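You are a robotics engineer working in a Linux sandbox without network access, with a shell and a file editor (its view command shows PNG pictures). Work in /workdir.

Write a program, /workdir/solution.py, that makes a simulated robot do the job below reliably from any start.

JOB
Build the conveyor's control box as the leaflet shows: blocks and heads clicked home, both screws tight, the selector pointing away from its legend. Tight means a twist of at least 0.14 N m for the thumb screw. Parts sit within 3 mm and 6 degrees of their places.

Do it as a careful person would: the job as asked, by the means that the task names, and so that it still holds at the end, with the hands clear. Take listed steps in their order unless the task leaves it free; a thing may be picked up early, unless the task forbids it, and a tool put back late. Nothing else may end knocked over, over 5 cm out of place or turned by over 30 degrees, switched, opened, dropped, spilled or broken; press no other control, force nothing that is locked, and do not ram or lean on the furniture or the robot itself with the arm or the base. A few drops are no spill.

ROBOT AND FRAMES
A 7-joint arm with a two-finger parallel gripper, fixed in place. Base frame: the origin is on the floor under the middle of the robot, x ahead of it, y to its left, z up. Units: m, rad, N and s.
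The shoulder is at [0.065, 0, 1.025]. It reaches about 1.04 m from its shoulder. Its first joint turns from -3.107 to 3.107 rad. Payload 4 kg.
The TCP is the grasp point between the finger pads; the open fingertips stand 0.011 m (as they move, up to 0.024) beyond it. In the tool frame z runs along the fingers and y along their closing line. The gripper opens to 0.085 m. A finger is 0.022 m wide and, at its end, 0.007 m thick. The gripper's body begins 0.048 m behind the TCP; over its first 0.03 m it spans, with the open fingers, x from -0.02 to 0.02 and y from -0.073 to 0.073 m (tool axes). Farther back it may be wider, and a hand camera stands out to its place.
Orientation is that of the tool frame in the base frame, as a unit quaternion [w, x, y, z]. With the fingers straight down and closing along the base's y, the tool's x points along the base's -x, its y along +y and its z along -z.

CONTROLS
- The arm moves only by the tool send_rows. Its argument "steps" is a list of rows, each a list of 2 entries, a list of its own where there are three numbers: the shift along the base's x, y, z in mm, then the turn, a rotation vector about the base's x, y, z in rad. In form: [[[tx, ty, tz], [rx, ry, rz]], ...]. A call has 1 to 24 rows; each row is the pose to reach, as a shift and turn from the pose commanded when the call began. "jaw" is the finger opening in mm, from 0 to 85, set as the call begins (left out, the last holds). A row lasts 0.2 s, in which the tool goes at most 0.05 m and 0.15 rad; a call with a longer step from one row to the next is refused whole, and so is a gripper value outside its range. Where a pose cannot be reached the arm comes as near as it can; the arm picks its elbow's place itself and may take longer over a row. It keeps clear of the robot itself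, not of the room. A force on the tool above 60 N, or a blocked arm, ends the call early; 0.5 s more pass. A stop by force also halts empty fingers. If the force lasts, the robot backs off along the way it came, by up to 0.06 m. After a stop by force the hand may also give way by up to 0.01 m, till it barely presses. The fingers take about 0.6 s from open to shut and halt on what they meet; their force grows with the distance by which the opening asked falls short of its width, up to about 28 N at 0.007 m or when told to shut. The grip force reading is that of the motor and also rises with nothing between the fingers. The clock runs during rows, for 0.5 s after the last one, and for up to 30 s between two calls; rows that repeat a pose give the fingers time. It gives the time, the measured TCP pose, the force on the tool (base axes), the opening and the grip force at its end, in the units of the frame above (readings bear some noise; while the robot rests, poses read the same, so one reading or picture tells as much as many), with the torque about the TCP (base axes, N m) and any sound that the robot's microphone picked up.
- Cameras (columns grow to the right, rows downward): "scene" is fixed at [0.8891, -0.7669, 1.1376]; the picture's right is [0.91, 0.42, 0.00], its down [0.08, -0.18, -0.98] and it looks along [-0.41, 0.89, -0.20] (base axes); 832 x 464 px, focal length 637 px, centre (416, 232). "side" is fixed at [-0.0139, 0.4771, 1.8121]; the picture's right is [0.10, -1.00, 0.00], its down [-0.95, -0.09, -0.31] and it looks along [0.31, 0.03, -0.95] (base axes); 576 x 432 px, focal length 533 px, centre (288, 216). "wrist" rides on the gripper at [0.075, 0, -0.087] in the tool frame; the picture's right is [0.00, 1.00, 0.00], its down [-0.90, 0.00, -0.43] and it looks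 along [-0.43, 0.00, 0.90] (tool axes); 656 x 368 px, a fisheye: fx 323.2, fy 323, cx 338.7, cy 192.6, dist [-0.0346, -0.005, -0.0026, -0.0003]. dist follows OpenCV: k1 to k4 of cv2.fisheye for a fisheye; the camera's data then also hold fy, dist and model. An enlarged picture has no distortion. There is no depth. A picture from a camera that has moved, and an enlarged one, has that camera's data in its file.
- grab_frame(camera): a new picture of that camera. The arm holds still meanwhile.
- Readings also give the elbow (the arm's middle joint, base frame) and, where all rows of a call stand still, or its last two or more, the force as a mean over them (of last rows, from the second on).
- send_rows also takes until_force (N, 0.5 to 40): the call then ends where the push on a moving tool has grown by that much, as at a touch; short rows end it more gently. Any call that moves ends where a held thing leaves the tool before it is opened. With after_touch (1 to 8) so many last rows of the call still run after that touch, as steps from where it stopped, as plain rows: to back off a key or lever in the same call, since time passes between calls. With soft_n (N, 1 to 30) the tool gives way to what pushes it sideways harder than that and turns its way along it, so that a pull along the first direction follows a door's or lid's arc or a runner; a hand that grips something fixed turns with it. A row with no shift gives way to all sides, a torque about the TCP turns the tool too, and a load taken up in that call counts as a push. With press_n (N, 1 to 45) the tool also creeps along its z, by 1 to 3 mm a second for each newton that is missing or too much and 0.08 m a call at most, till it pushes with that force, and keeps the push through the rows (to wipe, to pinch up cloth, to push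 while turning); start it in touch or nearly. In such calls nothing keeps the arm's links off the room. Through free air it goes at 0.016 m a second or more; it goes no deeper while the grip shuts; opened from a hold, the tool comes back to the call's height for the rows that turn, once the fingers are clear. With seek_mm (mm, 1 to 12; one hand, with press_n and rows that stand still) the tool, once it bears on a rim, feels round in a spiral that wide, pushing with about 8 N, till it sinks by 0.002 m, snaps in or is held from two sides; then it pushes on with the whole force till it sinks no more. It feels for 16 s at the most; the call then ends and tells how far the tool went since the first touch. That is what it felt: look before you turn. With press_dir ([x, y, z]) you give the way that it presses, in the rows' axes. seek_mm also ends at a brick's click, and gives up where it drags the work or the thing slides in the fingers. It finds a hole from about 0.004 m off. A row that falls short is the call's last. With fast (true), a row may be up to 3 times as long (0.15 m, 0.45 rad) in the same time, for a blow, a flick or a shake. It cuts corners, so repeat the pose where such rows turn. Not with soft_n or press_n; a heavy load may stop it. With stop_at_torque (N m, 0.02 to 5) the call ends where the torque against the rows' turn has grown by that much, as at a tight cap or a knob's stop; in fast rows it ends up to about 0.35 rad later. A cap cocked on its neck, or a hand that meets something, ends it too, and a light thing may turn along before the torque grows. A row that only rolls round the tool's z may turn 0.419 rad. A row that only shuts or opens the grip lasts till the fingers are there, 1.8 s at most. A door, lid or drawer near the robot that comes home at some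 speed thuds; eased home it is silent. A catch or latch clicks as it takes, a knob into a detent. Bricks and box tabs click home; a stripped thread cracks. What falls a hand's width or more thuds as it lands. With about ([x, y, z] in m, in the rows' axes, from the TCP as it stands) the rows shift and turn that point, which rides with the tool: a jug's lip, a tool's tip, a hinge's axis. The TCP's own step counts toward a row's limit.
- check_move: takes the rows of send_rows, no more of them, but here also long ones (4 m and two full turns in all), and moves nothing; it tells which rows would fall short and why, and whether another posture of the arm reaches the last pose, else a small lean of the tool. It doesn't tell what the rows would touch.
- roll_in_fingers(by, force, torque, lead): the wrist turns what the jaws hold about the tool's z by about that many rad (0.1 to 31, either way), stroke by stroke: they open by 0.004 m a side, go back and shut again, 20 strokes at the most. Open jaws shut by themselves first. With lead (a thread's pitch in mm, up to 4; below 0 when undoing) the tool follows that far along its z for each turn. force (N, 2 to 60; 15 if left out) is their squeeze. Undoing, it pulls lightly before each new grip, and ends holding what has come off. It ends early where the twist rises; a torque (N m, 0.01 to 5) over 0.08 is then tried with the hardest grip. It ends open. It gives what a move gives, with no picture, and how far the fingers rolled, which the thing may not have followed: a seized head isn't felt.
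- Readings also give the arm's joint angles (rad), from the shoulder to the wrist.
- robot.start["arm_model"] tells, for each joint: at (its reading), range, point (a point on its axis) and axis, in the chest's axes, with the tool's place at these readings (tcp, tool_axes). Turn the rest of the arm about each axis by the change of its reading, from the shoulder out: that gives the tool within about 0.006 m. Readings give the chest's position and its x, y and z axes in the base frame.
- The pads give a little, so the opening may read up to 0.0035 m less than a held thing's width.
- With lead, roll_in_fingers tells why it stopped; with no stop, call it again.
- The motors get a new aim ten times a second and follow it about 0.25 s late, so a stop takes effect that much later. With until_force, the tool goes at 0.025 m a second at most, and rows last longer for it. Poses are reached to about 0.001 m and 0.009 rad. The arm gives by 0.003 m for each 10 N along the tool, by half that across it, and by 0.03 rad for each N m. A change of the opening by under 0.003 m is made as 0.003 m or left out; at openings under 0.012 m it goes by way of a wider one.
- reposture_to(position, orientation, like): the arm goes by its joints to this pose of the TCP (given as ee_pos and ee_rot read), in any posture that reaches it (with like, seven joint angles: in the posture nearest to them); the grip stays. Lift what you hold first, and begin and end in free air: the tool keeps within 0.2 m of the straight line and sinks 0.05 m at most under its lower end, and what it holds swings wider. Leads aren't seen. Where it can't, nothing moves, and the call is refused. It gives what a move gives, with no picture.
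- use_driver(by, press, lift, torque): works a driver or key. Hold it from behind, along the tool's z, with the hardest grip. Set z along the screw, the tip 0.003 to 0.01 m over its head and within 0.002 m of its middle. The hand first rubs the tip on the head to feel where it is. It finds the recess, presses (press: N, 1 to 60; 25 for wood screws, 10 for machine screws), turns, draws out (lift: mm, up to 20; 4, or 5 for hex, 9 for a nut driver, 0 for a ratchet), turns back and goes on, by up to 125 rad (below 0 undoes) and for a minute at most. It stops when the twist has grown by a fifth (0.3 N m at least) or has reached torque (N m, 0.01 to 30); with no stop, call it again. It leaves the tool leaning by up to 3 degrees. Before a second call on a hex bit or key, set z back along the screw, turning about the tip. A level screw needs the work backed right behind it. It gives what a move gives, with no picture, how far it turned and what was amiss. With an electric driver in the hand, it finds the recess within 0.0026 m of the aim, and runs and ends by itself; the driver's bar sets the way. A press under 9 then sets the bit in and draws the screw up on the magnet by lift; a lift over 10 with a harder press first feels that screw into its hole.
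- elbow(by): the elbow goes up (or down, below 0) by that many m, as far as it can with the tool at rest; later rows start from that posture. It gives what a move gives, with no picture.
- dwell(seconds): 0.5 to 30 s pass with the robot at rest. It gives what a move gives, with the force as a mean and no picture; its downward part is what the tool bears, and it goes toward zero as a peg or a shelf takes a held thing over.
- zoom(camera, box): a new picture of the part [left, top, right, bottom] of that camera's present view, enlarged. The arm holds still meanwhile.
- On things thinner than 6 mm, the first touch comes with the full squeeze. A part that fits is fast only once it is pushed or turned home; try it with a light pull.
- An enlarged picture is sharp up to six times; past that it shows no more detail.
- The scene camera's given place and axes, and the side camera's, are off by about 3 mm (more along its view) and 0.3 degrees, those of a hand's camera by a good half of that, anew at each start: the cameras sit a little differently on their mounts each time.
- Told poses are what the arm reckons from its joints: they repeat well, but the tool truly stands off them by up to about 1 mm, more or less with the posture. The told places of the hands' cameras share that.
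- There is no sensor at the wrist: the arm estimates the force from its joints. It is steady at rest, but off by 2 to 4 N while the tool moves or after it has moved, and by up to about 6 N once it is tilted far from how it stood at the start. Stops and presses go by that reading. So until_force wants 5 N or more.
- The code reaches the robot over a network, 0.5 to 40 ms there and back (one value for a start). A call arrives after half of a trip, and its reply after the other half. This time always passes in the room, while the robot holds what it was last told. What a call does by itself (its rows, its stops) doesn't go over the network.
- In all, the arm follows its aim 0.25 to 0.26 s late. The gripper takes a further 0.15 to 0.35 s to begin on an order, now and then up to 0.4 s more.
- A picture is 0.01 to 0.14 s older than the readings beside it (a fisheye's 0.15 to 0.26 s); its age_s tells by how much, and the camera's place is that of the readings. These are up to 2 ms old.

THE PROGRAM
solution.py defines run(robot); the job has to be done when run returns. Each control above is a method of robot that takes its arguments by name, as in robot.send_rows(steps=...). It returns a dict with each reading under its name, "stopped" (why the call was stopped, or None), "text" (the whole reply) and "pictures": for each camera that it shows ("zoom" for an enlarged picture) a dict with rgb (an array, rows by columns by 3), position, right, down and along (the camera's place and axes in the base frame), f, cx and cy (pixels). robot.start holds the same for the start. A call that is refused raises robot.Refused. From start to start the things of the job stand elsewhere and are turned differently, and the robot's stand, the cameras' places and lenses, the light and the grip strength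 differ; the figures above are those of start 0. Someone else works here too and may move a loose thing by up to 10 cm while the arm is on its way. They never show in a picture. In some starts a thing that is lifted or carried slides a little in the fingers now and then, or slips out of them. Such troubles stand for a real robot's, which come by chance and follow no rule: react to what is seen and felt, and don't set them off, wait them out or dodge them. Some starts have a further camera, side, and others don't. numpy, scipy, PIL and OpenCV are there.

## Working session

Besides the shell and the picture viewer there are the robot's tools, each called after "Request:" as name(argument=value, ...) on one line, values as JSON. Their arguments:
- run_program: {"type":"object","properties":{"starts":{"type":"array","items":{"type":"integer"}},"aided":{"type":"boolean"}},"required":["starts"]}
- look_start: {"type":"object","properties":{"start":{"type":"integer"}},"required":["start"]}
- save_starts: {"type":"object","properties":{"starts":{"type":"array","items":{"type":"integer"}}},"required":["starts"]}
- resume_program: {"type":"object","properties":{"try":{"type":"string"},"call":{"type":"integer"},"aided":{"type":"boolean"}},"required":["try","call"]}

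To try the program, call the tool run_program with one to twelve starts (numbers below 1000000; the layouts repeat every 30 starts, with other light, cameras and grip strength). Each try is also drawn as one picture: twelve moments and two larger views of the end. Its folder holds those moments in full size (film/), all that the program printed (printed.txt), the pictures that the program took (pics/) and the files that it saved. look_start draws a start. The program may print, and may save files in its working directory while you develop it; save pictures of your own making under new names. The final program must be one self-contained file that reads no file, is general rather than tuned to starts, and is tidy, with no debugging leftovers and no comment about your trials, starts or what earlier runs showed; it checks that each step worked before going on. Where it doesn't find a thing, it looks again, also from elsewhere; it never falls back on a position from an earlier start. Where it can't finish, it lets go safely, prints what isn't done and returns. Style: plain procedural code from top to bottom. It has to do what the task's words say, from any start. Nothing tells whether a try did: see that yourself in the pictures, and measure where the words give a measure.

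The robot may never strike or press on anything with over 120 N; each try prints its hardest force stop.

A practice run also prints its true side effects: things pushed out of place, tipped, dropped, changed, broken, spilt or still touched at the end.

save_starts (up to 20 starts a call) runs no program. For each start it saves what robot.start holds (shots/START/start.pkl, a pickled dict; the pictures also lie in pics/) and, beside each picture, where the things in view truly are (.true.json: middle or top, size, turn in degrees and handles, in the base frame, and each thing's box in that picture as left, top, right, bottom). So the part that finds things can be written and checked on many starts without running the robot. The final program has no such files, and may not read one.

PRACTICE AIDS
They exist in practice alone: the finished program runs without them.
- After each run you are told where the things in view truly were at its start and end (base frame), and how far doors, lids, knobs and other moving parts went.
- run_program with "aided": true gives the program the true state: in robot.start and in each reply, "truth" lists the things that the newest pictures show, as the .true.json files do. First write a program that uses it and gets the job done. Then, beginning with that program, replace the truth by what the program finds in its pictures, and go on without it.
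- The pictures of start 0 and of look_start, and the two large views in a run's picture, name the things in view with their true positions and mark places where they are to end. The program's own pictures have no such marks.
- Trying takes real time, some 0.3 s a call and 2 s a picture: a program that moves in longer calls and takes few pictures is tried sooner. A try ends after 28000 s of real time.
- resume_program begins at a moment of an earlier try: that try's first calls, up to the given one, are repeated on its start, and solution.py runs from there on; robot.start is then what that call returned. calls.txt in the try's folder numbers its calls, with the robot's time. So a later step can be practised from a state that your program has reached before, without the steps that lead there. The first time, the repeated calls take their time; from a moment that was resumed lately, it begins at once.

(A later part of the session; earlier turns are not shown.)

```bash
cd /workdir; sed -n 1150,1680p solution.py
```

```text
def viewpoints(thing, reach, rolls):
    """Tool poses that look at a thing from that far: cost, direction to the camera and pose."""
    model, target = SHAPES[thing['kind']], middle_of(thing)
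    cloud, screens = cloud_of(state['things']), screens_of(things_but(thing), target)
    marks = carry(thing['T'], model['points'][::len(model['points']) // 30])
    for tilt in (0.3, 0.55, 0.8):
        for heading in bearing(target) + np.arange(8) * np.pi / 4:
            way = turn(Z * heading) @ turn(Y * tilt) @ Z
            eye = target + reach * way
            lost = sum(hidden(solids, T, eye, marks, -MM).mean() for solids, T in screens)
            for roll in rolls:
                T = aimed(eye, target, turn(Z * (bearing(target) + roll)) @ -Y)
                if (reachable(T, 0.715) and abs(roll_of(T)) < 2.5
                        and passes(T, 0.085, cloud, state['z'] + 0.03)):
                    yield (tilt + 4 * lost + 0.7 * length(lean_of(T))
                           + 0.15 * abs(roll_of(T) - roll_of(tool()))), way, T


def stereo(thing, reach=None, rolls=(-1.4, 0, 1.4), field=0.036):
    """Two enlarged pictures of a thing, and of a field around it, from different sides."""
    model = SHAPES[thing['kind']]
    reach = reach or (0.27 if is_large(thing['kind']) else 0.2)
    options = [(cost + state['vary'] * DICE.uniform(), way, T)
               for cost, way, T in viewpoints(thing, reach, rolls)]
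    options = sorted(options, key=lambda option: option[0])[:40]
    pairs = [(a[0] + b[0] + 6 * max(0, 0.58 - angle_between(a[1], b[1]))
              + 0.2 * abs(roll_of(a[2]) - roll_of(b[2])), a[2], b[2])
             for i, a in enumerate(options) for b in options[:i]]
    views = []
    for T in sorted(min(pairs, key=lambda pair: pair[0])[1:] if pairs else [],
                    key=lambda T: length((T - tool())[:3, 3])):
        travel(T, 0.085)
        views.append(close_up(np.vstack([carry(thing['T'], model['corners']),
                                         middle_of(thing) + CUBE * (field, field, 0)])))
    return views


def is_level(T):
    return angle_between(T[:3, 2], Z) < 0.01


def levelled(kind, T):
    middle = carry(T, SHAPES[kind]['middle'])
    return turned_about(T, turn(swing(T[:3, 2], Z)), middle)


def brightness(views, points):
    return np.mean([sample(view['rgb'], project(view, points[None])).mean() for view in views])


def colour_score(kind, T, charts):
    return scores(kind, T[None, :3, :3], T[None, :3, 3], charts)[0]


def colours_at(view, points, screens):
    """The colours of those of some points that a view shows, the hand and the screens allowing."""
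    pixels = project(view, points)
    shown = in_picture(view, pixels)
    for solids, place in [(hand_solids(view['gap']), view['tool'])] + screens:
        shown &= ~hidden(solids, place, view['camera'][:3, 3], points, MM)
    return sample(cv2.blur(view['rgb'], (3, 3)), pixels[None])[0, shown] + 8.0


def gland_score(T, views):
    """How much the pictures show the cover's dark gland where this pose has it."""
    points = carry(T, np.array(list(product(range(113, 130, 2), (-4, 0, 4), [28]))) * MM)
    screens = [(SHAPES['cover']['solids'][1:], T)]
    colours = np.vstack([colours_at(view, points, screens) for view in views])
    red, green, _ = (colours / (state['mat colour'] + 8)).T
    return np.where(red > 1.19 * green, np.clip(6.8 - 10 * green, -1, 1), -1).sum()


def legend_score(T, views, screens):
    """How much the pictures show a plate's lettering where this pose has it."""
    points = carry(T, MM * np.array([(x, y, 3.8) for y in (-24, -22.5, -21)
                                     for x in range(-15, 16)]))
    lines = [np.log(colours_at(view, points, screens).mean(1)) for view in views
             if unit(view['camera'][:3, 3] - T[:3, 3]) @ T[:3, 2] > 0.3]
    return sum((np.abs(np.diff(line)) - 0.1).sum() for line in lines)


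def overturned(kind, T):
    """A block or a plate with its top and bottom exchanged."""
    return T @ pose(turn(Y * np.pi), Z * 2 * SHAPES[kind]['solids'][0]['middle'])


def refined(guess, views, charts, screens):
    """A guess fitted to the pictures' edges; a thing that is nearly upright is taken as that."""
    kind = guess['kind']
    T, share = fit(kind, guess['T'], views, FREE * (1, 1, 1, 0.1, 0.1, 1), 3 * MM, screens)
    if kind == 'terminal block' or kind.endswith('block') and T[2, 2] < 0.7:
        if colour_score(kind, overturned(kind, T), charts) > colour_score(kind, T, charts) + 15:
            T, share = fit(kind, overturned(kind, T), views, FREE / 30, MM, screens)
    tilt = angle_between(T[:3, 2], Z)
    if tilt < 0.15:
        starts = [(T, MM)] + [(guess['T'], 3 * MM)] * int(is_level(guess['T']) and tilt > 0.015)
        level, level_share = best_fit(
            fit(kind, levelled(kind, start), views, UPRIGHT, reach, screens)
            for start, reach in starts)
        if level_share > share - 0.03 * (tilt < (0.015 if is_large(kind) else 0.09)):
            T, share = level, level_share
    if kind == 'selector head':
        line = np.outer(np.linspace(5, 13, 9), Y * MM) + Z * 41.7 * MM
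        if brightness(views, carry(flipped(T), line)) > brightness(views, carry(T, line)):
            T, share = fit(kind, flipped(T), views, FREE / 30, MM, screens)
    if kind.endswith('plate'):
        if legend_score(overturned(kind, T), views, screens) > legend_score(T, views, screens) + 3:
            T = overturned(kind, T)
        for solids, place in screens:
            cloud = carry(inverse(place) @ T, SHAPES[kind]['cloud'])
            share *= (distance(solids, cloud) > -1.5 * MM).mean()
    elif not is_large(kind):
        core = carry(T, [SHAPES[kind]['middle']])
        share *= all(distance(solids, carry(inverse(place), core)) > 0 for solids, place in screens)
    return dict(guess, T=T, share=share, doubtful=False)


def variants(thing):
    """Poses that a thing's rough pose may be mistaken for."""
    kind, T, middle = thing['kind'], thing['T'], middle_of(thing)
    if is_large(kind):
        return ([T @ pose(p=X * shift * MM) for shift in (0, -5, 5, -11, 11)]
                + [T @ pose(turn(Z * yaw)) for yaw in (-0.06, 0.06)])
    if kind in ('green block', 'red block', 'lamp block') and T[2, 2] < 0.7:
        return [T, overturned(kind, T)]
    axis, angles = T[:3, 2], [0]
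    if kind.endswith('plate'):
        angles = np.arange(4) * np.pi / 2
    elif kind == 'selector head':
        angles = np.arange(6) * np.pi / 6
    elif kind == 'screw' and abs(T[2, 2]) < 0.3:
        axis, angles, middle = Z, np.arange(16) * np.pi / 8, carry(T, Z * 0.02)
    return [turned_about(T, turn(axis * angle), middle) for angle in angles]


def best_variant(guess, views, charts, screens):
    return max((refined(dict(guess, T=T), views, charts, screens) for T in variants(guess)),
               key=lambda result: result['share'])


def likeliest(kind, chart, pixel, charts):
    """The best few rough poses for a patch; a plate may also lean steeply on something."""
    leanings = [side * axis for side in (-1.1, 1.1) for axis in (X, Y) if kind.endswith('plate')]
    guesses = search(kind, chart, pixel, charts, True, leanings)
    return sorted(guesses, key=lambda guess: -guess['score'])[:6 if kind == 'screw' else 4]


def guesses_at(spot, charts):
    """Rough poses of all the small parts that could make the patch nearest to a spot."""
    def remoteness(patch):
        (area, _, pixel, _), chart = patch
        return length(project(chart, spot) - pixel) / chart['focal'][0] - np.sqrt(area) / 200
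    patches, guesses = [(blob, chart) for chart in charts for blob in blobs(chart)], []
    if patches:
        (_, colour, pixel, _), chart = min(patches, key=remoteness)
        for kind, model in SHAPES.items():
            if colour in model['colours'] and not is_large(kind) and state['left'][kind]:
                guesses += likeliest(kind, chart, pixel, charts)
    return guesses


def second_guesses(thing, views, screens):
    """Rough poses of a thing that has fallen on another, where their colours may run together:
    those that its colours suggest, and the way of lying there that fits the edges best."""
    kind, charts = thing['kind'], [chart_of(view) for view in views]
    for other, chart in product(things_but(thing), charts):
        for solid in SHAPES[other['kind']]['solids']:
            if solid['half'].min() > MM:
                mask = silhouette(chart, [solid], other['T'], 0.5 * MM)
                chart['labels'][mask & (chart['labels'] == solid['colour'])] = KNOWN
    guesses = [guess for chart in charts
               for guess in likeliest(kind, chart, project(chart, middle_of(thing)), charts)]
    model, middle = SHAPES[kind], middle_of(max(guesses, key=lambda guess: guess['score']))
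    turns = [turn(Z * k * np.pi / 6) @ rest for rest in model['rests'] for k in range(12)]
    starts = [pose(R, middle - R @ model['middle']) for R in turns]
    T, _ = best_fit(fit(kind, start, views, FREE, 5 * MM, screens) for start in starts)
    return guesses + [dict(kind=kind, T=T)]


def identify(thing, views):
    """What the pictures show at a thing's place: the thing itself, refined, or a better guess."""
    kind, spot, others = thing['kind'], middle_of(thing), things_but(thing)
    screens = screens_of(large_ones(others), spot)
    charts = [chart_of(view) for view in views]

    def judged(guess):
        result = best_variant(guess, views, charts, screens)
        score = colour_score(result['kind'], result['T'], charts)
        return dict(result, score=score, share=result['share'] * (score > 100 or is_large(kind)))
    results = [judged(thing)]
    if results[0]['share'] < SURE and not is_large(kind):
        rest = [chart_of(view) for view in views]
        for other in others:
            explain(rest, other['kind'], other['T'])
        results += map(judged, guesses_at(spot, rest))
    if kind != 'base' and max(result['share'] for result in results) < GOOD:
        more = map(judged, second_guesses(thing, views, screens))
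        results += [result for result in more if result['share'] > 0.5]
    most = max(1, max(result['score'] for result in results))
    best = max(results, key=lambda result: result['share'] ** 2 * (most + result['score']))
    if kind == 'cover':
        turned = flipped(best['T'])
        if gland_score(turned, views) > gland_score(best['T'], views) + 8:
            best['T'] = turned
    return best


def refit_rack(thing, views):
    """Brings the light slotted rack's pose up to date, if it lies close to a thing."""
    screens = [(SHAPES[thing['kind']]['solids'], thing['T'])]
    for rack in things_but(thing):
        if (rack['kind'] == 'slotted rack' and not is_large(thing['kind'])
                and thing_room(thing['kind'], thing['T'], cloud_of([rack])) < 0.02):
            for shifts in ([(0, 0, 0)], product(range(-18, 19, 6), range(-18, 19, 6), [0])):
                starts = [T @ pose(p=np.array(shift) * MM)
                          for shift, T in product(shifts, (rack['T'], flipped(rack['T'])))]
                T, share = best_fit(fit(rack['kind'], start, views, UPRIGHT, 3 * MM, screens)
                                    for start in starts)
                if share > 0.48:
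                    rack['T'] = T
                    break


def inspect(thing):
    """Looks closely at a thing and brings its entry up to date; returns the pictures."""
    for _ in range(3):
        views, before = stereo(thing), middle_of(thing)
        result = identify(thing, views) if views else dict(share=0)
        if result['share'] < FAIR:
            break
        thing.update(result)
        if length(middle_of(thing) - before) < 0.02:
            refit_rack(thing, views)
            return views
    if thing is not state['base']:
        state['things'] = things_but(thing)
    raise Mishap(f"the {thing['kind']} is not where it was")


def locate_base():
    """Looks at the base where it was, and for it if it is no longer there."""
    try:
        inspect(state['base'])
    except Mishap:
        survey()
        inspect(state['base'])


def contrast_chart(view):
    """A chart that shows only what is much lighter or darker than the box around it."""
    chart, base = chart_of(view), state['base']
    labels = chart['labels']
    light = cv2.resize(cv2.cvtColor(view['rgb'], cv2.COLOR_RGB2GRAY), labels.shape[::-1],
                       interpolation=cv2.INTER_AREA)
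    odd = np.abs(np.log((light + 8.0) / (cv2.medianBlur(light, 99) + 8.0))) > 0.22
    plain = ~odd & (labels < GREEN) & silhouette(chart, SHAPES['base']['solids'], base['T'], MM)
    labels[plain] = MAT
    return chart


def look_on_box(kind, seat):
    """Lists a grey part that has fallen on the box, where its colour does not give it away."""
    base, best = state['base'], dict(share=0.45)
    screens = [(SHAPES['base']['solids'], base['T'])]
    for x in (-0.09, 0, 0.09):
        views = stereo(dict(kind=kind, T=base['T'] @ pose(p=(x, 0, seat[2]))), 0.23, field=0.06)
        charts = [contrast_chart(view) for view in views]
        patches = [(blob, chart) for chart in charts for blob in blobs(chart) if blob[1] == GREY]
        patches.sort(key=lambda patch: -patch[0][0])
        guesses = [dict(kind=kind, T=base['T'] @ pose(p=seat))]
        for (_, _, pixel, _), chart in patches[:4]:
            guesses += likeliest(kind, chart, pixel, charts)[:2]
        results = [best_variant(guess, views, charts, screens) for guess in guesses]
        best = max(results + [best], key=lambda result: result['share'])
    if 'T' in best:
        state['things'].append(dict(best, score=np.inf))


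def calibrate():
    """Measures the table's height and the camera's seat on the hand, by looking at the base."""
    base = state['base']
    views = [view for roll, reach in ((-2.1, 0.3), (-0.7, 0.19), (0.7, 0.3), (2.1, 0.19))
             for view in stereo(base, reach, [roll])]
    fits = [fit('base', T, views, UPRIGHT * (1, 1, 5, 1, 1, 1), 5 * MM) for T in variants(base)[:3]]
    T, charts = levelled('base', best_fit(fits)[0]), [chart_of(view) for view in views]
    T = max(T, flipped(T), key=lambda facing: colour_score('base', facing, charts))
    for shifts, reach in (((-4, 0, 4), 3 * MM), ((0,), MM)):
        T, error = fit_mount(T, views, shifts, reach)
    share = fit('base', T, views, UPRIGHT, 0.5 * MM)[1]
    if share < 0.5:
        raise Mishap('the base is not where it was')
    for thing in things_but(base):
        thing['T'] = shifted(thing['T'], Z * (T[2, 3] - state['z']))
    base['T'] = T
    state.update(mount_error=error, z=T[2, 3], calibrated=True)


# ---------------------------------------------------------------- choosing grasps and places

APPROACH = 0.045
LEANS = np.unique(np.outer((-1, 1), np.radians([0, 4, 9, 14, 20, 27, 34, 41, 47, 53, 59, 65])))
# How wide the fingers may open for a grasp: the cost, the spare width, the room that they need.
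OPENINGS = (0, 0.014, 3 * MM), (1.2, 0.007, 0.3 * MM)
PAD = np.array(list(product(range(-10, 11, 2), [0], -0.4 - np.arange(30)))) * MM


def pad_area(kind, H, width):
    """How many square mm of the less covered finger pad lie on a held thing."""
    pads = [carry(inverse(H), PAD + (0, side * (width / 2 - MM), tip_depth(width)))
            for side in (-1, 1)]
    return min(2 * (distance(SHAPES[kind]['solids'], pad) < 0).sum() for pad in pads)


def lean_cost(T):
    lean = length(lean_of(T))
    return 0.7 * lean + 2 * lean ** 2


def roll_cost(T):
    return 0.02 * abs(roll_of(T)) ** 3


def is_propped(kind, T):
    """Whether a plate lies so that the fingertips can pass its lower face."""
    top = carry(T, SHAPES[kind]['corners'])[:, 2].max()
    return kind.endswith('plate') and top > state['z'] + 7 * MM


def tool_frames(T, line):
    """Turns of the tool that close along a line of a thing, from upright to leaning far."""
    for y in np.outer((-1, 1), T[:3, :3] @ line):
        if abs(y[2]) < 0.65:
            down = -T[:3, 2] if T[2, 2] > 0.6 else unit(y * y[2] - Z)
            for lean in LEANS:
                z = turn(y * lean) @ down
                yield np.stack([np.cross(y, z), y, z], 1)


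def grasp_options(kind, T):
    """The grasps on a thing that the arm can reach and that clear the table, cheapest first.
    Only a propped plate may also be taken by one of its bars, with a finger in its hole."""
    options, bottom, propped = [], bottom_of(kind, T), is_propped(kind, T)
    floor = bottom if abs(bottom - state['z']) < 2 * MM else state['z']
    sinks = np.array([0, 2, 4.5] if propped else [0]) * MM
    grips = SHAPES[kind]['grips'][:2 if kind.endswith('plate') and not propped else None]
    for rank, (at, line, width) in enumerate(grips):
        dislike = 0.6 * rank * (len(grips) == 2) + 2 * state['vary'] * DICE.uniform()
        tips = np.c_[CUBE[:4, 1:] * (0.011, width / 2 + 0.007), np.full(4, tip_depth(width))]
        for R, sink in product(tool_frames(T, line), sinks):
            G = pose(R, carry(T, at)) @ pose(p=Z * (5 * MM - tip_depth(width)))
            lowest = carry(inverse(T) @ G, tips)[:, 2].min()
            G = shifted(G, T[:3, 2] * (max(0, 0.5 * MM - lowest) - sink))
            G = shifted(G, Z * max(0, floor + 0.5 * MM - hand_bottom(G, width)))
            if not (reachable(G) and reachable(G @ pose(p=-Z * APPROACH))):
                continue
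            for lift in np.array([0, 1, 3, 6]) * MM:
                H = inverse(shifted(G, Z * lift)) @ T
                area = pad_area(kind, H, width)
                if area > 5:
                    cost = dislike + lean_cost(G) + roll_cost(G) + 20 / area + 50 * lift
                    cost += 400 * carry(inverse(H), tips)[:, 2].mean() * propped
                    options += [dict(cost=cost + extra, H=H, width=width, opening=width + spare,
                                     at=at, line=T[:3, :3].T @ R[:, 1], margin=margin,
                                     cramped=propped)
                                for extra, spare, margin in OPENINGS]
    return sorted(options, key=lambda option: option['cost'])


def can_take(option, T, cloud):
    """Whether the open fingers can reach in, and shut where that is cramped."""
    if 'clear' not in option:
        G = T @ inverse(option['H'])
        option['clear'] = all(
            hand_room(G @ pose(p=-Z * back), option['opening'], cloud) > option['margin']
            for back in np.linspace(0, APPROACH, 4)
        ) and not (option['cramped'] and hand_room(G, option['width'] + 0.003, cloud) < 0.5 * MM)
    return option['clear']


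def can_put(option, goal, cloud, hover):
    """Whether the hand can lower a thing to a pose, let go and draw back."""
    G = shifted(goal @ inverse(option['H']), Z * 0.8 * MM)
    poses = [G, shifted(G, Z * hover / 2), shifted(G, Z * hover), G @ pose(p=-Z * APPROACH)]
    return (all(map(reachable, poses)) and hand_bottom(G, option['width']) > state['z']
            and all(hand_room(T, option['width'] + 0.008, cloud) > 0.7 * MM for T in poses))


def seat_for(kind, option, seat, cloud):
    """The cost and the pose in the base's frame with which a grasp seats a part, or None."""
    count, best, choices = SHAPES[kind]['turns'] or 12, None, []
    for k in range(count):
        local = pose(turn(Z * 2 * np.pi * k / count), seat)
        G = state['base']['T'] @ local @ inverse(option['H'])
        choices.append((lean_cost(G) + roll_cost(G), local, G))
    for cost, local, G in sorted(choices, key=lambda choice: choice[0]):
        if best and cost > best[0] - 0.05:
            break
        cost += max(0, 1 - hand_room(G, option['width'] + 0.008, cloud) / 0.005)
        if (not best or cost < best[0]) and can_put(option, state['base']['T'] @ local, cloud,
                                                    entry_of(kind) + HOVER):
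            best = cost, local
    return best


def free_spots(kind, T, cloud):
    """Places on the table within easy reach, those that are free and near a pose first."""
    table, half = state['table']
    inset = half - 0.03 - min(SHAPES[kind]['radius'], 0.04)
    spots = carry(table, [(x, y, 0) for x in ticks(inset[0], 0.04) for y in ticks(inset[1], 0.04)])
    free = cKDTree(cloud[:, :2]).query(spots[:, :2])[0]
    cost = (length((spots - T[:3, 3])[:, :2]) + 12 * np.maximum(0, 0.085 - free)
            + 8 * np.maximum(0, np.abs(span_of(spots) - 0.51) - 0.09))
    return spots[np.argsort(cost)[:30 if is_large(kind) else 10]]


def laid(kind, R, spot):
    return pose(R, lowered(kind, R[None], spot[None], np.zeros(1))[0])


def next_rests(kind, T, G):
    """Turns in which a thing may be set down: extra cost, the turn at release and at rest. A plate
    that lies upside down is stood on its edge so that it topples the right way up."""
    tilt, R = swing(T[:3, 2], Z), T[:3, :3]
    if kind != 'screw':
        upright = turn(tilt) @ R
        yield 0, upright, upright
        if length(tilt) > 1:
            yield 0.8, turn(tilt - 0.17 * unit(tilt)) @ R, upright
    if length(tilt) > 2.6:
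        angles = (1.85, np.pi) if kind.endswith('plate') else (np.pi / 2, np.pi / 2)
        for side in (-1, 1):
            yield 3, *(turn(G[:3, 1] * side * angle) @ R for angle in angles)
    yield 12, R, R


def close_to(cloud, T):
    return cloud[length(cloud - T[:3, 3]) < 0.45]


def direct_ways(kind, T, seat, cloud, options):
    """Grasps that take a part and put it on its seat, each with the part's pose there."""
    at_part = np.vstack([close_to(cloud, T), carry(T, SHAPES[kind]['cloud'])])
    at_base = close_to(cloud, state['base']['T'])
    for option in options:
        if (angle_between(option['H'][:3, 2], -Z) < (1.15 if kind == 'screw' else 0.27)
                and can_take(option, T, at_part)):
            found = seat_for(kind, option, seat, at_base)
            if found:
                yield dict(option, cost=option['cost'] + found[0], seat=found[1])


def ways_by_table(kind, T, cloud, options, drop):
    """Grasps that take a part and set it down, letting it drop by at most so much, each with its
    pose at release and at rest. A lying part is laid with its top away from the robot."""
    at_part = np.vstack([close_to(cloud, T), carry(T, SHAPES[kind]['cloud'])])
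    choices, spots = [], free_spots(kind, T, cloud)
    for option in options:
        for extra, R, rest in next_rests(kind, T, T @ inverse(option['H'])):
            G = laid(kind, R, spots[0]) @ inverse(option['H'])
            fall = max(0, state['z'] - hand_bottom(G, option['width']))
            if fall < drop:
                cost = option['cost'] + extra + lean_cost(G) + 200 * fall
                choices.append((cost, option, R, rest, fall))
    for _, option, R, rest, fall in sorted(choices, key=lambda choice: choice[0]):
        if not can_take(option, T, at_part):
            continue
        goals, offered = [], set()
        for (rank, spot), yaw in product(enumerate(spots), np.arange(-5, 7) * np.pi / 6):
            goal = shifted(laid(kind, turn(Z * yaw) @ R, spot), Z * fall)
            after, G = laid(kind, turn(Z * yaw) @ rest, spot), goal @ inverse(option['H'])
            if reachable(G, 0.7):
                cost = rank / len(spots) + roll_cost(G) + 0.05 * abs(yaw)
                cost += (G[:3, 2] @ outward(spot)) ** 2
                cost += 4 * (after[:3, 2] @ outward(spot) - 0.2) ** 2
                goals.append((cost, yaw, goal, after))
        for _, yaw, goal, after in sorted(goals, key=lambda goal: goal[0]):
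            if (yaw not in offered and thing_room(kind, goal, cloud) > 0.015
                    and can_put(option, goal, cloud, 0.02)):
                offered.add(yaw)
                yield dict(option, place=goal, after=after)


def plan(kind, T, seat, cloud, depth=2):
    """A grasp on a part, with either its pose on the seat or a place that leads on to that."""
    options, propped = grasp_options(kind, T), is_propped(kind, T)
    wanted = 0 if propped else 1 if depth < 2 else 8
    ways = list(islice(direct_ways(kind, T, seat, cloud, options), wanted))
    if ways or depth == 0:
        return min(ways, key=lambda way: way['cost'], default=None)
    drop = (6 if propped else 2) * MM
    ways = list(islice(ways_by_table(kind, T, cloud, options, drop), 3 * depth))
    for further, way in product(range(depth), ways):
        if plan(kind, way['after'], seat, cloud, further):
            return way
    return ways[0] if ways and depth == 2 else None


def awkward_grasp(thing):
    """For a part that no proper grasp takes: one that comes askew, so that the part turns as the
    fingers shut, and if need be one that may brush other small parts aside."""
    kind, T, options = thing['kind'], thing['T'], []
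    for tilt, yaw in product((0, -0.3, 0.3, -0.55, 0.55), (0, -0.3, 0.3, -0.6, 0.6)):
        for across in (X, Y)[:1 + bool(tilt)]:
            R, skew = turn(Z * yaw) @ turn(T[:3, :3] @ across * tilt), abs(yaw) + abs(tilt)
            aligned = turned_about(T, R, middle_of(thing))
            options += [dict(option, cost=option['cost'] + 3 * skew, slack=0.035 * skew,
                             H=option['H'] @ inverse(aligned) @ T, cramped=False,
                             opening=min(0.085, option['opening'] + 0.025 * skew))
                        for option in grasp_options(kind, aligned)]
    options.sort(key=lambda option: option['cost'])
    for things in (state['things'], [thing] + large_ones(state['things'])):
        cloud = close_to(cloud_of(things), T)
        for option in options:
            if can_take(dict(option), T, cloud):
                return option
    raise Mishap(f'the {kind} cannot be grasped')


# ---------------------------------------------------------------- picking and setting down

def set_jaw(opening):
    call('send_rows', steps=[STILL] * 2, jaw=min(opening / MM, 85))


def holding():
    held = state['held']
    return (held and gap() > MM
            and -4.5 * MM < gap() - held['width'] < 3 * MM + held.get('slack', 0))
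```

```bash
cd /workdir; sed -n 1680,2201p solution.py
```

```text
def check_grip():
    if not holding():
        raise Mishap(f"the {state['held']['kind']} is not in the fingers")


def look_again(thing, views):
    """A thing's pose after a last look from where the hand stands; it must not have been moved."""
    kind, middle = thing['kind'], middle_of(thing)
    screens = screens_of(large_ones(things_but(thing)), middle)
    view = close_up(middle + CUBE * 0.8 * SHAPES[kind]['radius'])
    T, share = fit(kind, thing['T'], [view], LYING * (1, 1, 0.2, 0.2, 0.2, 1), 1.5 * MM, screens)
    most = 2.5 * MM * (1 + state['vary']), 0.1
    if share < 0.45 * thing['share'] or (apart(T, thing['T']) > most).any():
        raise Mishap(f'the {kind} has been moved')
    give = UPRIGHT if is_level(T) else FREE / 20
    return fit(kind, thing['T'], views + [view], give, MM, screens)[0]


def feel_down(kind, T, width):
    """Lets the fingertips down beside a thin plate till they touch what it lies on."""
    G = tool()
    set_jaw(width + 0.007)
    depths = np.arange(1, 4 if is_propped(kind, T) else 9) * MM
    follow([shifted(G, -Z * depth) for depth in depths], 1, until_force=5)


def reach_in(G):
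    """Brings the open fingers, along their own length, round what they are to grip."""
    settle(G @ pose(p=-Z * 0.03), MM)
    move(paced(straight(tool(), G), 0.01), until_force=10)
    settle(G)


def grip(thing, way, views):
    """Shuts the fingers on a thing with the planned grasp."""
    kind = thing['kind']
    travel(thing['T'] @ inverse(way['H']) @ pose(p=-Z * APPROACH), way['opening'])
    T = look_again(thing, views)
    reach_in(T @ inverse(way['H']))
    if kind.endswith('plate'):
        feel_down(kind, T, way['width'] + way.get('slack', 0))
    set_jaw(0)
    H = inverse(tool()) @ T
    at = carry(H, way['at'])
    H = shifted(turned_about(H, turn(swing(H[:3, :3] @ way['line'], Y)), at), -Y * at[1])
    state['held'] = dict(way, kind=kind, H=H, clear=True)
    if kind != 'base':
        state['things'] = things_but(thing)
    check_grip()


def go_up(height):
    move(paced(straight(tool(), drawn_in(shifted(tool(), Z * height), 0.726)), 0.01))


def held_view(*points):
    """An enlarged picture of the held part and of some further points."""
    held = state['held']
    check_grip()
    corners = carry(tool() @ held['H'], SHAPES[held['kind']]['corners'] * 1.3)
    view = close_up(np.vstack((corners,) + points))
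    return view


def measure_held(view):
    """Sees how the held part sits in the fingers; returns how well that fits. One picture tells
    little about depth, so the part counts as slid deeper only where that fits clearly better."""
    held, hand = state['held'], view['tool']
    kind, T = held['kind'], hand @ held['H']
    down = unit(hand[:3, :3].T @ -Z * (1, 0, 1))
    axes = hand[:3, :3] @ np.stack([np.cross(Y, down), Y, down], 1)
    pivot = carry(hand, Z * (tip_depth(held['width']) - 0.006))
    spin = 0.3 if kind == 'selector head' else 0.01

    def best_from(shifts, tips, give, reach):
        return best_fit(
            fit(kind, shifted(turned_about(T, turn(axes[:, 1] * tip), pivot), axes @ shift * MM),
                [view], np.r_[give, 0.01, 0.3, spin], reach, axes=axes)
            for shift, tip in product(shifts, np.array(tips) * MM / SHAPES[kind]['radius']))
    seen, share = best_from(product((-1.3, 0, 1.3), (-0.8, 0.8), [0]), [0],
                            (2 * MM, MM, (0.1 if 'block' in kind else 0.5) * MM), MM)
    if share < SURE:
        slid, slid_share = best_from(product([0], (-0.7, 0.7), range(-3, 13, 3)), (-4, 0, 4),
                                     ((0.15 if 'block' in kind else 1) * MM, MM, 0.01), 1.5 * MM)
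        if slid_share > share + max(0.04, 0.15 - 25 * apart(slid, T)[0]):
            seen, share = slid, slid_share
    if share > FAIR:
        held['H'] = inverse(hand) @ seen
    return share


def measure_base(view):
    """Brings the base's pose up to date from one picture."""
    base, held = state['base'], state['held']
    screens = [(SHAPES[held['kind']]['solids'], view['tool'] @ held['H'])] if held else []
    give = np.array([0.5 * MM, 0.5 * MM, 0.02 * MM, 0.0001, 0.0001, 0.007])
    fits = [fit('base', base['T'], [view], give, reach * MM, screens) for reach in (1.2, 4)]
    if best_fit(fits)[1] < 0.55:
        shifts = np.array(list(product((-2, 0, 2), (-3, -1.5, 0, 1.5, 3), [0]))) * MM
        fits += [fit('base', base['T'] @ pose(p=shift), [view], give, 1.2 * MM, screens)
                 for shift in shifts]
    T, share = best_fit(fits)
    if share < 0.38:
        raise Mishap('the base has been moved')
    base['T'] = T


def let_go():
    """Takes the load off, opens the fingers and draws them back; returns the thing let go."""
    load = call('send_rows', steps=[STILL] * 2)['ft_force'][2]
    if load > 4:
        follow([shifted(tool(), Z * (min(load, 30) - 2) * 0.33 * MM)], 1)
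    thing = dict(kind=state['held']['kind'], T=tool() @ state['held']['H'], score=np.inf)
    set_jaw(gap() + 0.008)
    state['held'] = None
    follow(paced(straight(tool(), drawn_in(tool() @ pose(p=-Z * APPROACH), 0.726)), 0.012), 1)
    return thing


def fallen(thing):
    """A thing that was let go, where it is likely to have come to rest."""
    kind, T = thing['kind'], thing['T']
    if angle_between(T[:3, 2], Z) < 0.6:
        T = levelled(kind, T)
    below = cloud_of(large_ones(state['things']))
    while bottom_of(kind, T) > state['z'] + MM and thing_room(kind, T, below) > 0:
        T = shifted(T, -Z * MM)
    return dict(thing, T=shifted(T, Z * max(0, state['z'] - bottom_of(kind, T))))


def lower(goal, start):
    """Goes down to a pose from a height above it, and a little farther, till something touches;
    returns how far above the pose that is."""
    settle(shifted(goal, Z * start))
    follow([shifted(goal, Z * height) for height in np.arange(start - 2 * MM, -5 * MM, -2 * MM)],
           until_force=6)
    check_grip()
    return tool()[2, 3] - goal[2, 3]


def set_down(place):
    """Sets the held part on the table."""
    held = state['held']
    travel(shifted(place @ inverse(held['H']), Z * 0.02))
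    measure_held(held_view())
    G = place @ inverse(held['H'])
    G = shifted(G, Z * max(0, state['z'] - hand_bottom(G, held['width'])))
    lower(G, 6 * MM)
    state['things'].append(fallen(let_go()))


def put_aside():
    """Sets the held part down wherever there is room for it."""
    held, cloud = state['held'], cloud_of(state['things'])
    kind, T = held['kind'], tool() @ held['H']
    way = next(ways_by_table(kind, T, cloud, [held], 0.03), None)
    set_down(way['place'] if way else laid(kind, T[:3, :3], free_spots(kind, T, cloud)[0]))


def pulled(T, x, shift):
    """Where the base ends when its point at x is pulled: sideways it turns about a point beyond
    its middle."""
    lever = x + 0.084 ** 2 / x
    along, across = T[:3, :2].T @ shift
    turned = turned_about(T, turn(Z * across / lever), carry(T, X * (x - lever)))
    return shifted(turned, T[:3, 0] * along)


def bring_base_near():
    """Slides the base nearer, end by end, till the hand can stand upright over both posts."""
    base, posts = state['base'], np.outer(POSTS, X) * MM
    for _ in range(5):
        if span_of(carry(base['T'], posts)).max() < 0.7:
            return
        views, cloud = inspect(base), cloud_of(things_but(base))
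        T, whole = base['T'], cloud_of(state['things'])
        end = max(posts, key=lambda post: span_of(carry(T, post)))
        pull = outward(carry(T, end)) * (0.692 - span_of(carry(T, end)))
        options = [option for option in grasp_options('base', T) if option['at'] @ end > 0]
        for option, yaw in product(options, (0, -0.3, 0.3, -0.6, 0.6)):
            goal = pulled(T, option['at'][0], turn(Z * yaw) @ pull / np.cos(yaw))
            if (can_take(option, T, whole) and thing_room('base', goal, cloud) > 0
                    and can_put(option, goal, cloud, 0)):
                break
        else:
            break
        grip(base, option, views)
        drag = straight(tool(), goal @ inverse(state['held']['H']))
        move(paced(drag, 0.004, 0.03), until_force=30)
        base['T'] = levelled('base', let_go()['T'])
        locate_base()
    raise Mishap('the base is out of reach')


# ---------------------------------------------------------------- mounting

HOVER = 0.012
PITCH = 0.8 * MM
SCREW_TRAVEL = 5 * MM


def entry_of(kind):
    """How far above its seat a part first meets the box."""
    return dict(block=5, cover=50, screw=8, plate=4.3, head=13)[kind.split()[-1]] * MM


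def snaps_home(kind):
    return kind.endswith(('block', 'head'))


def aim(seat):
    """Holds the part over its seat and measures both. Returns the tool pose that seats it, or
    None if the pictures disagree or the part has slid so that the hand no longer fits there."""
    held, base = state['held'], state['base']
    height = Z * (entry_of(held['kind']) + HOVER)
    if held['kind'] == 'cover':
        aside = base['T'][:3, 1] * -np.sign(base['T'][:3, 1] @ outward(base['T'][:3, 3])) * 0.08
        travel(drawn_in(shifted(base['T'] @ seat @ inverse(held['H']), height + aside)))
        measure_base(close_up(carry(base['T'], SHAPES['base']['corners'])))
    for _ in range(3):
        over = shifted(base['T'] @ seat @ inverse(held['H']), height)
        travel(over)
        view = held_view(carry(base['T'] @ seat, CUBE * (0.055, 0.05, 0)))
        plain = measure_held(view) > 0.5 - 0.17 * state['vary']
        if held['kind'] != 'cover':
            measure_base(view)
        goal = base['T'] @ seat @ inverse(held['H'])
        if plain and (apart(shifted(goal, height), over) < (3 * MM, 0.04)).all():
            return goal
        release = shifted(base['T'] @ seat, Z * 4 * MM * (not snaps_home(held['kind'])))
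        if not can_put(held, release, cloud_of(state['things']), 0.02):
            break
    return None


def press(force, **options):
    """Pushes down. The arm bends outward under a load, so a hard push is aimed a little inward."""
    check_grip()
    way = unit(-Z - outward(tool()[:3, 3]) * 0.15 * (force > 10 and not options))
    call('send_rows', steps=[STILL] * 8, press_dir=way.tolist(), press_n=force, **options)


def push_home(goal):
    """Lowers the held part on its seat and presses it; returns whether it seems to be home."""
    kind, snaps = state['held']['kind'], state['snaps']

    def height():
        return tool()[2, 3] - goal[2, 3]

    def home():
        if snaps_home(kind):
            return state['snaps'] > snaps
        return height() < max(2.6 * MM, touch - 0.65 * entry_of(kind))
    touch, force = lower(goal, entry_of(kind) + 3 * MM), 24 if snaps_home(kind) else 8
    if home():
        return True
    press(force)
    if home():
        return True
    if kind.endswith('head') and height() < 6.5 * MM:
        press(32)
    else:
        press(force, seek_mm=2)
    return home()


def press_again(kind, seat):
    """Grips a block in its pocket and presses it down, since it may have left its catch."""
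    base, cloud = state['base'], cloud_of(state['things'])
    T = base['T'] @ pose(p=seat)
    way = next((option for option in grasp_options(kind, T) if can_take(option, T, cloud)), None)
    if not way:
        raise Mishap(f'the {kind} cannot be grasped')
    hold = pose(p=seat) @ inverse(way['H'])
    travel(base['T'] @ hold @ pose(p=-Z * APPROACH), way['opening'])
    measure_base(close_up(carry(base['T'], seat + CUBE * (0.055, 0.05, 0))))
    reach_in(base['T'] @ hold)
    set_jaw(0)
    state['held'] = dict(way, kind='base', H=inverse(hold))
    press(24)
    let_go()


def is_seated(thing, seat):
    """Whether a part that merely rests on its seat lies there."""
    T, model = shifted(inverse(state['base']['T']) @ thing['T'], -seat), SHAPES[thing['kind']]
    lifts = (carry(T, model['corners']) - model['corners'])[:, 2]
    return (not snaps_home(thing['kind']) and np.abs(lifts).max() < 2.2 * MM
            and np.ptp(lifts) < 2.6 * MM and length(T[:2, 3]) < 2.5 * MM
            and (not model['turns'] or angle_between(T[:3, 0], X) < 0.07))


def seen_at(kind, seat):
    """A part that should be on its seat, as one picture from where the hand stands shows it."""
    base = state['base']
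    view = close_up(carry(base['T'], seat + CUBE * (0.055, 0.05, 0)))
    measure_base(view)
    play, shifts = 0.1 * MM, [(0, 0, up) for up in (0, 3, 6)]
    if kind.endswith('plate'):
        play, shifts = 2 * MM, shifts + list(product((-2.5, 2.5), (-2.5, 2.5), [2]))
    give = np.array([play, play, 0.01, 0.02, 0.02, 0.1])
    starts = [base['T'] @ pose(p=seat + np.array(shift) * MM) for shift in shifts]
    screens = [(SHAPES['base']['solids'], base['T'])]
    T, share = best_fit(fit(kind, start, [view], give, 1.5 * MM, screens) for start in starts)
    return dict(kind=kind, T=T, share=share, score=np.inf)


def mount(seat):
    """Puts the held part on its seat and lets go; returns whether it is known to be there."""
    kind = state['held']['kind']
    for _ in range(3):
        goal = aim(seat)
        if goal is None:
            break
        if push_home(goal):
            thing = let_go()
            if snaps_home(kind):
                return True
            state['things'].append(thing)
            if kind != 'cover':
                thing.update(seen_at(kind, seat[:3, 3]))
                least = GOOD if kind.endswith('plate') else FAIR
                if thing['share'] > least and is_seated(thing, seat[:3, 3]):
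                    state['things'] = things_but(thing)
                    return True
            return False
        go_up(entry_of(kind) + HOVER)
    put_aside()
    return False


def tighten(seat):
    """Turns a thumb screw down, stroke by stroke, till it takes the twist that is asked."""
    base, stroke = state['base'], 3.0
    lead = PITCH * stroke / (2 * np.pi)

    def at_head(roll):
        height = 17 * MM + tip_depth(0.018) - state['sunk']
        return tool_pose(carry(base['T'], seat) + Z * height, np.zeros(3), roll)

    def go_to_head(roll):
        travel(shifted(at_head(roll), Z * 0.035), 0.03)
        measure_base(close_up(carry(base['T'], seat + CUBE * (0.06, 0.05, 0))))
        settle(shifted(at_head(roll), Z * 0.02), MM)
        move(paced(straight(tool(), at_head(roll)), 0.01), until_force=10)
    if state['sunk'] < SCREW_TRAVEL - 1.8 * lead:
        go_to_head(stroke / 2)
        while state['sunk'] < SCREW_TRAVEL - 1.8 * lead - 0.2 * MM:
            back = stroke / 2 - roll_of(tool())
            rows = [[[0, 0, 0], [0, 0, s * back]] for s in np.linspace(0, 1, 11)]
            call('send_rows', steps=rows, jaw=30)
            settle(at_head(stroke / 2), 0.7 * MM)
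            rows = [[[0, 0, -s * lead / MM], [0, 0, -s * stroke]] for s in np.linspace(0, 1, 13)]
            call('send_rows', steps=rows, jaw=0, stop_at_torque=0.45)
            if abs(gap() - 0.0185) > 3 * MM:
                raise Mishap('the screw is not in the fingers')
            state['sunk'] += lead
        set_jaw(0.03)
        go_up(0.03)
    for _ in range(6):
        go_to_head(0)
        settle(at_head(0))
        reply = call('roll_in_fingers', by=9, lead=PITCH / MM, torque=0.18, force=28)
        set_jaw(0.03)
        go_up(APPROACH)
        screw = seen_at('screw', seat - Z * SCREW_TRAVEL)
        proud = (inverse(base['T']) @ screw['T'])[2, 3] - seat[2] + SCREW_TRAVEL
        if 'rose to the torque' in (reply['stopped'] or '') and proud < 2.5 * MM:
            return
    raise Mishap('the screw does not get tight')


# ---------------------------------------------------------------- the job

STEPS = ([(kind, (x, 0, 12.5)) for x, kind in POCKETS] + [('cover', (0, 0, 12.1))]
         + [('screw', (x, 0, 58)) for x in POSTS]
         + [(plate, (x, 0, 66)) for x, plate, _ in BOSSES]
         + [(head, (x, 0, 57)) for x, _, head in BOSSES])


def candidates(kind, alike):
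    """The listed things of a kind, first those in the way at the box, then the surest, and if asked
    also those that look like it."""
    def suits(thing):
        return thing['kind'] == kind or alike and not (
            is_large(kind) or is_large(thing['kind']) or 'share' in thing
            or set(SHAPES[kind]['colours']).isdisjoint(SHAPES[thing['kind']]['colours']))

    def rank(thing):
        room = thing_room('base', state['base']['T'], cloud_of([thing]))
        return thing['kind'] != kind, room, -thing['score']
    return sorted(filter(suits, state['things']), key=rank)


def is_missing(kind):
    listed = [thing for thing in candidates(kind, False) if not thing.get('doubtful')]
    return len(listed) < state['left'][kind]


def find(kind, seat):
    """A part of this kind, looked at closely, and its pictures. One that is missing is looked for
    first, since it may be in the way."""
    for where in ('list', 'table', 'box', 'last'):
        if where in ('table', 'last'):
            locate_base()
            survey(state['base'])
        elif where == 'box' and GREY in SHAPES[kind]['colours'] and not is_large(kind):
            look_on_box(kind, seat)
        for thing in candidates(kind, where != 'list'):
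            if where == 'list' and is_missing(kind):
                break
            try:
                views = inspect(thing)
            except Mishap:
                continue
            if thing['kind'] == kind and (where == 'last' or not is_missing(kind)):
                return thing, views
    raise Mishap(f'no {kind} is to be seen')


def fetch_and_mount(kind, seat):
    """Brings a part to its seat, setting it down on the way if it needs another grasp."""
    bring_base_near()
    for _ in range(6):
        thing, views = find(kind, seat)
        if is_seated(thing, seat):
            state['things'] = things_but(thing)
            return
        way = plan(kind, thing['T'], seat, cloud_of(things_but(thing)))
        way = way or awkward_grasp(thing)
        grip(thing, way, views)
        go_up(0.02)
        if 'place' in way:
            set_down(way['place'])
        elif 'seat' not in way:
            put_aside()
        elif mount(way['seat']):
            return
    raise Mishap(f'the {kind} does not go on its seat')


def free_hand():
    """Sets down what the hand still holds, lists what it has lost, and takes the hand up."""
    if holding() and state['held']['kind'] != 'base':
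        try:
            put_aside()
        except Mishap:
            if holding():
                follow(paced(straight(tool(), shifted(tool(), -Z * 0.2)), 0.005), until_force=6)
    if state['held']:
        thing = let_go()
        if thing['kind'] != 'base':
            state['things'].append(fallen(thing))
    if gap() < 0.027:
        set_jaw(0.03)
    rise(0.2)


def persist(step, *arguments):
    """Does a step, again after each mishap; returns whether it got done. A part that was heard
    to snap home is done with, whatever came after."""
    snaps = state['snaps']
    for attempt in range(8):
        state['vary'] = 0.5 * min(attempt, 2)
        try:
            if state['snaps'] > snaps:
                if state['held']:
                    let_go()
                return True
            if attempt:
                free_hand()
            if attempt and state['calibrated']:
                locate_base()
            if attempt in (3, 5) and state['calibrated']:
                survey(state['base'])
            step(*arguments)
            return True
        except (Mishap, ValueError) as mishap:
            print(f'Trying again: {mishap}')
    return False


def get_ready():
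    pictures = [view_of(state['robot'].start['pictures'][name]) for name in ('scene', 'wrist')]
    state['table'] = state['table'] or find_table(pictures)
    survey()
    calibrate()


def take_step(kind, seat):
    """Mounts one part and makes it one with the base; returns whether that worked."""
    pops = state['pops']
    if not persist(fetch_and_mount, kind, seat):
        return False
    if kind == 'screw':
        state['sunk'] = 0
        if not persist(tighten, seat):
            return False
        seat = seat - Z * SCREW_TRAVEL
    add_to_base(kind, seat)
    state['left'][kind] -= 1
    if kind.endswith('block') and state['pops'] > pops:
        return all(persist(press_again, block, np.r_[x * MM, seat[1:]])
                   for x, block in POCKETS if -1 < seat[0] / MM - x < 30)
    return kind != 'cover' or persist(locate_base)


def run(robot):
    lens = view_of(robot.start['pictures']['wrist'])
    state.update(robot=robot, reading=robot.start, aim=None, snaps=0, pops=0, held=None, lens=lens,
                 z=0.74, table=None, base={}, things=[], calibrated=False, mount_error=np.eye(4),
                 left={kind: SHAPES[kind]['count'] for kind, _ in STEPS})
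    state['mount'] = inverse(tool()) @ lens['told']
    steps = list(STEPS)
    if persist(get_ready):
        while steps and take_step(steps[0][0], np.array(steps[0][1]) * MM):
            del steps[0]
    state['calibrated'] = False
    persist(free_hand)
    print('Not done: ' + ', '.join(kind for kind, _ in steps) if steps else 'The box is built.')
```

```bash
cd /workdir; cat dev/build.py; cat dev/edit.py; grep -n -A8 "^def held_view" src/70_work.py; sed -n '/^def get_ready/,$p' src/80_run.py
```

```text
"""build.py            -> solution.py with dev hooks
   build.py final      -> without
   build.py RUN STEP   -> with hooks, resuming from that step's checkpoint (prints the call number)"""
import sys,glob,pickle,base64,zlib
src=''.join(open(f).read() for f in sorted(glob.glob('/workdir/src/*.py')))
if sys.argv[1:]==['final']:
    src=''.join(l for l in src.splitlines(True) if not l.rstrip().endswith('#dev'))
else:
    src+=open('/workdir/dev/hooks.py').read()
    if len(sys.argv)==3:
        f=open(f'/workdir/runs/{sys.argv[1]}/checkpoints.pkl','rb')
        while True:
            c=pickle.load(f)
            if c[0]==int(sys.argv[2]): break
        src+='RESUME = %r\n'%base64.b64encode(zlib.compress(pickle.dumps(c))).decode(); print('call',c[1])
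open('/workdir/solution.py','w').write(src); compile(src,'solution.py','exec')
import re
def sub(f,a,b,n=1):
    p='/workdir/src/'+f+'.py'*(not f.endswith('.py')); s=open(p).read(); assert s.count(a)>=1,(f,a[:60]); assert n==0 or s.count(a)==n,(f,a[:60],s.count(a)); open(p,'w').write(s.replace(a,b))
def fn(f,name,new):
    p='/workdir/src/'+f+'.py'*(not f.endswith('.py')); s=open(p).read()
    m=re.search(r'^def %s\(.*?(?=^\S|\Z)'%name,s,re.S|re.M) if False else None
    i=s.index('\ndef %s('%name)+1; m=re.search(r'\n\n\n(?=\S)|\n*\Z',s[i:]); j=i+m.start()
    open(p,'w').write(s[:i]+new.strip('\n')+s[j:])
75:def held_view(*points):
76-    """An enlarged picture of the held part and of some further points."""
77-    held = state['held']
78-    check_grip()
79-    corners = carry(tool() @ held['H'], SHAPES[held['kind']]['corners'] * 1.3)
80-    view = close_up(np.vstack((corners,) + points))
81-    keep('held', (view, held, state['base']))  #dev
82-    return view
83-
def get_ready():
    if RESUME: return  #dev
    pictures = [view_of(state['robot'].start['pictures'][name]) for name in ('scene', 'wrist')]
    state['table'] = state['table'] or find_table(pictures)
    survey()
    calibrate()


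def take_step(kind, seat):
    """Mounts one part and makes it one with the base; returns whether that worked."""
    checkpoint(len(state.get('mounted', [])), kind)  #dev
    pops = state['pops']
    if not persist(fetch_and_mount, kind, seat):
        return False
    if kind == 'screw':
        state['sunk'] = 0
        if not persist(tighten, seat):
            return False
        seat = seat - Z * SCREW_TRAVEL
    add_to_base(kind, seat)
    state['left'][kind] -= 1
    if kind.endswith('block') and state['pops'] > pops:
        return all(persist(press_again, block, np.r_[x * MM, seat[1:]])
                   for x, block in POCKETS if -1 < seat[0] / MM - x < 30)
    return kind != 'cover' or persist(locate_base)


def run(robot):
    if RESUME: robot.start['pictures'] = robot.grab_frame(camera='wrist')['pictures']  #dev
    lens = view_of(robot.start['pictures']['wrist'])
    state.update(robot=robot, reading=robot.start, aim=None, snaps=0, pops=0, held=None, lens=lens,
                 z=0.74, table=None, base={}, things=[], calibrated=False, mount_error=np.eye(4),
                 left={kind: SHAPES[kind]['count'] for kind, _ in STEPS})
    state['mount'] = inverse(tool()) @ lens['told']
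    steps = list(STEPS)
    if RESUME: steps = steps[resumed():]  #dev
    if persist(get_ready):
        while steps and take_step(steps[0][0], np.array(steps[0][1]) * MM):
            del steps[0]
    checkpoint(len(STEPS) - len(steps), 'end')  #dev
    state['calibrated'] = False
    persist(free_hand)
    print('Not done: ' + ', '.join(kind for kind, _ in steps) if steps else 'The box is built.')
```

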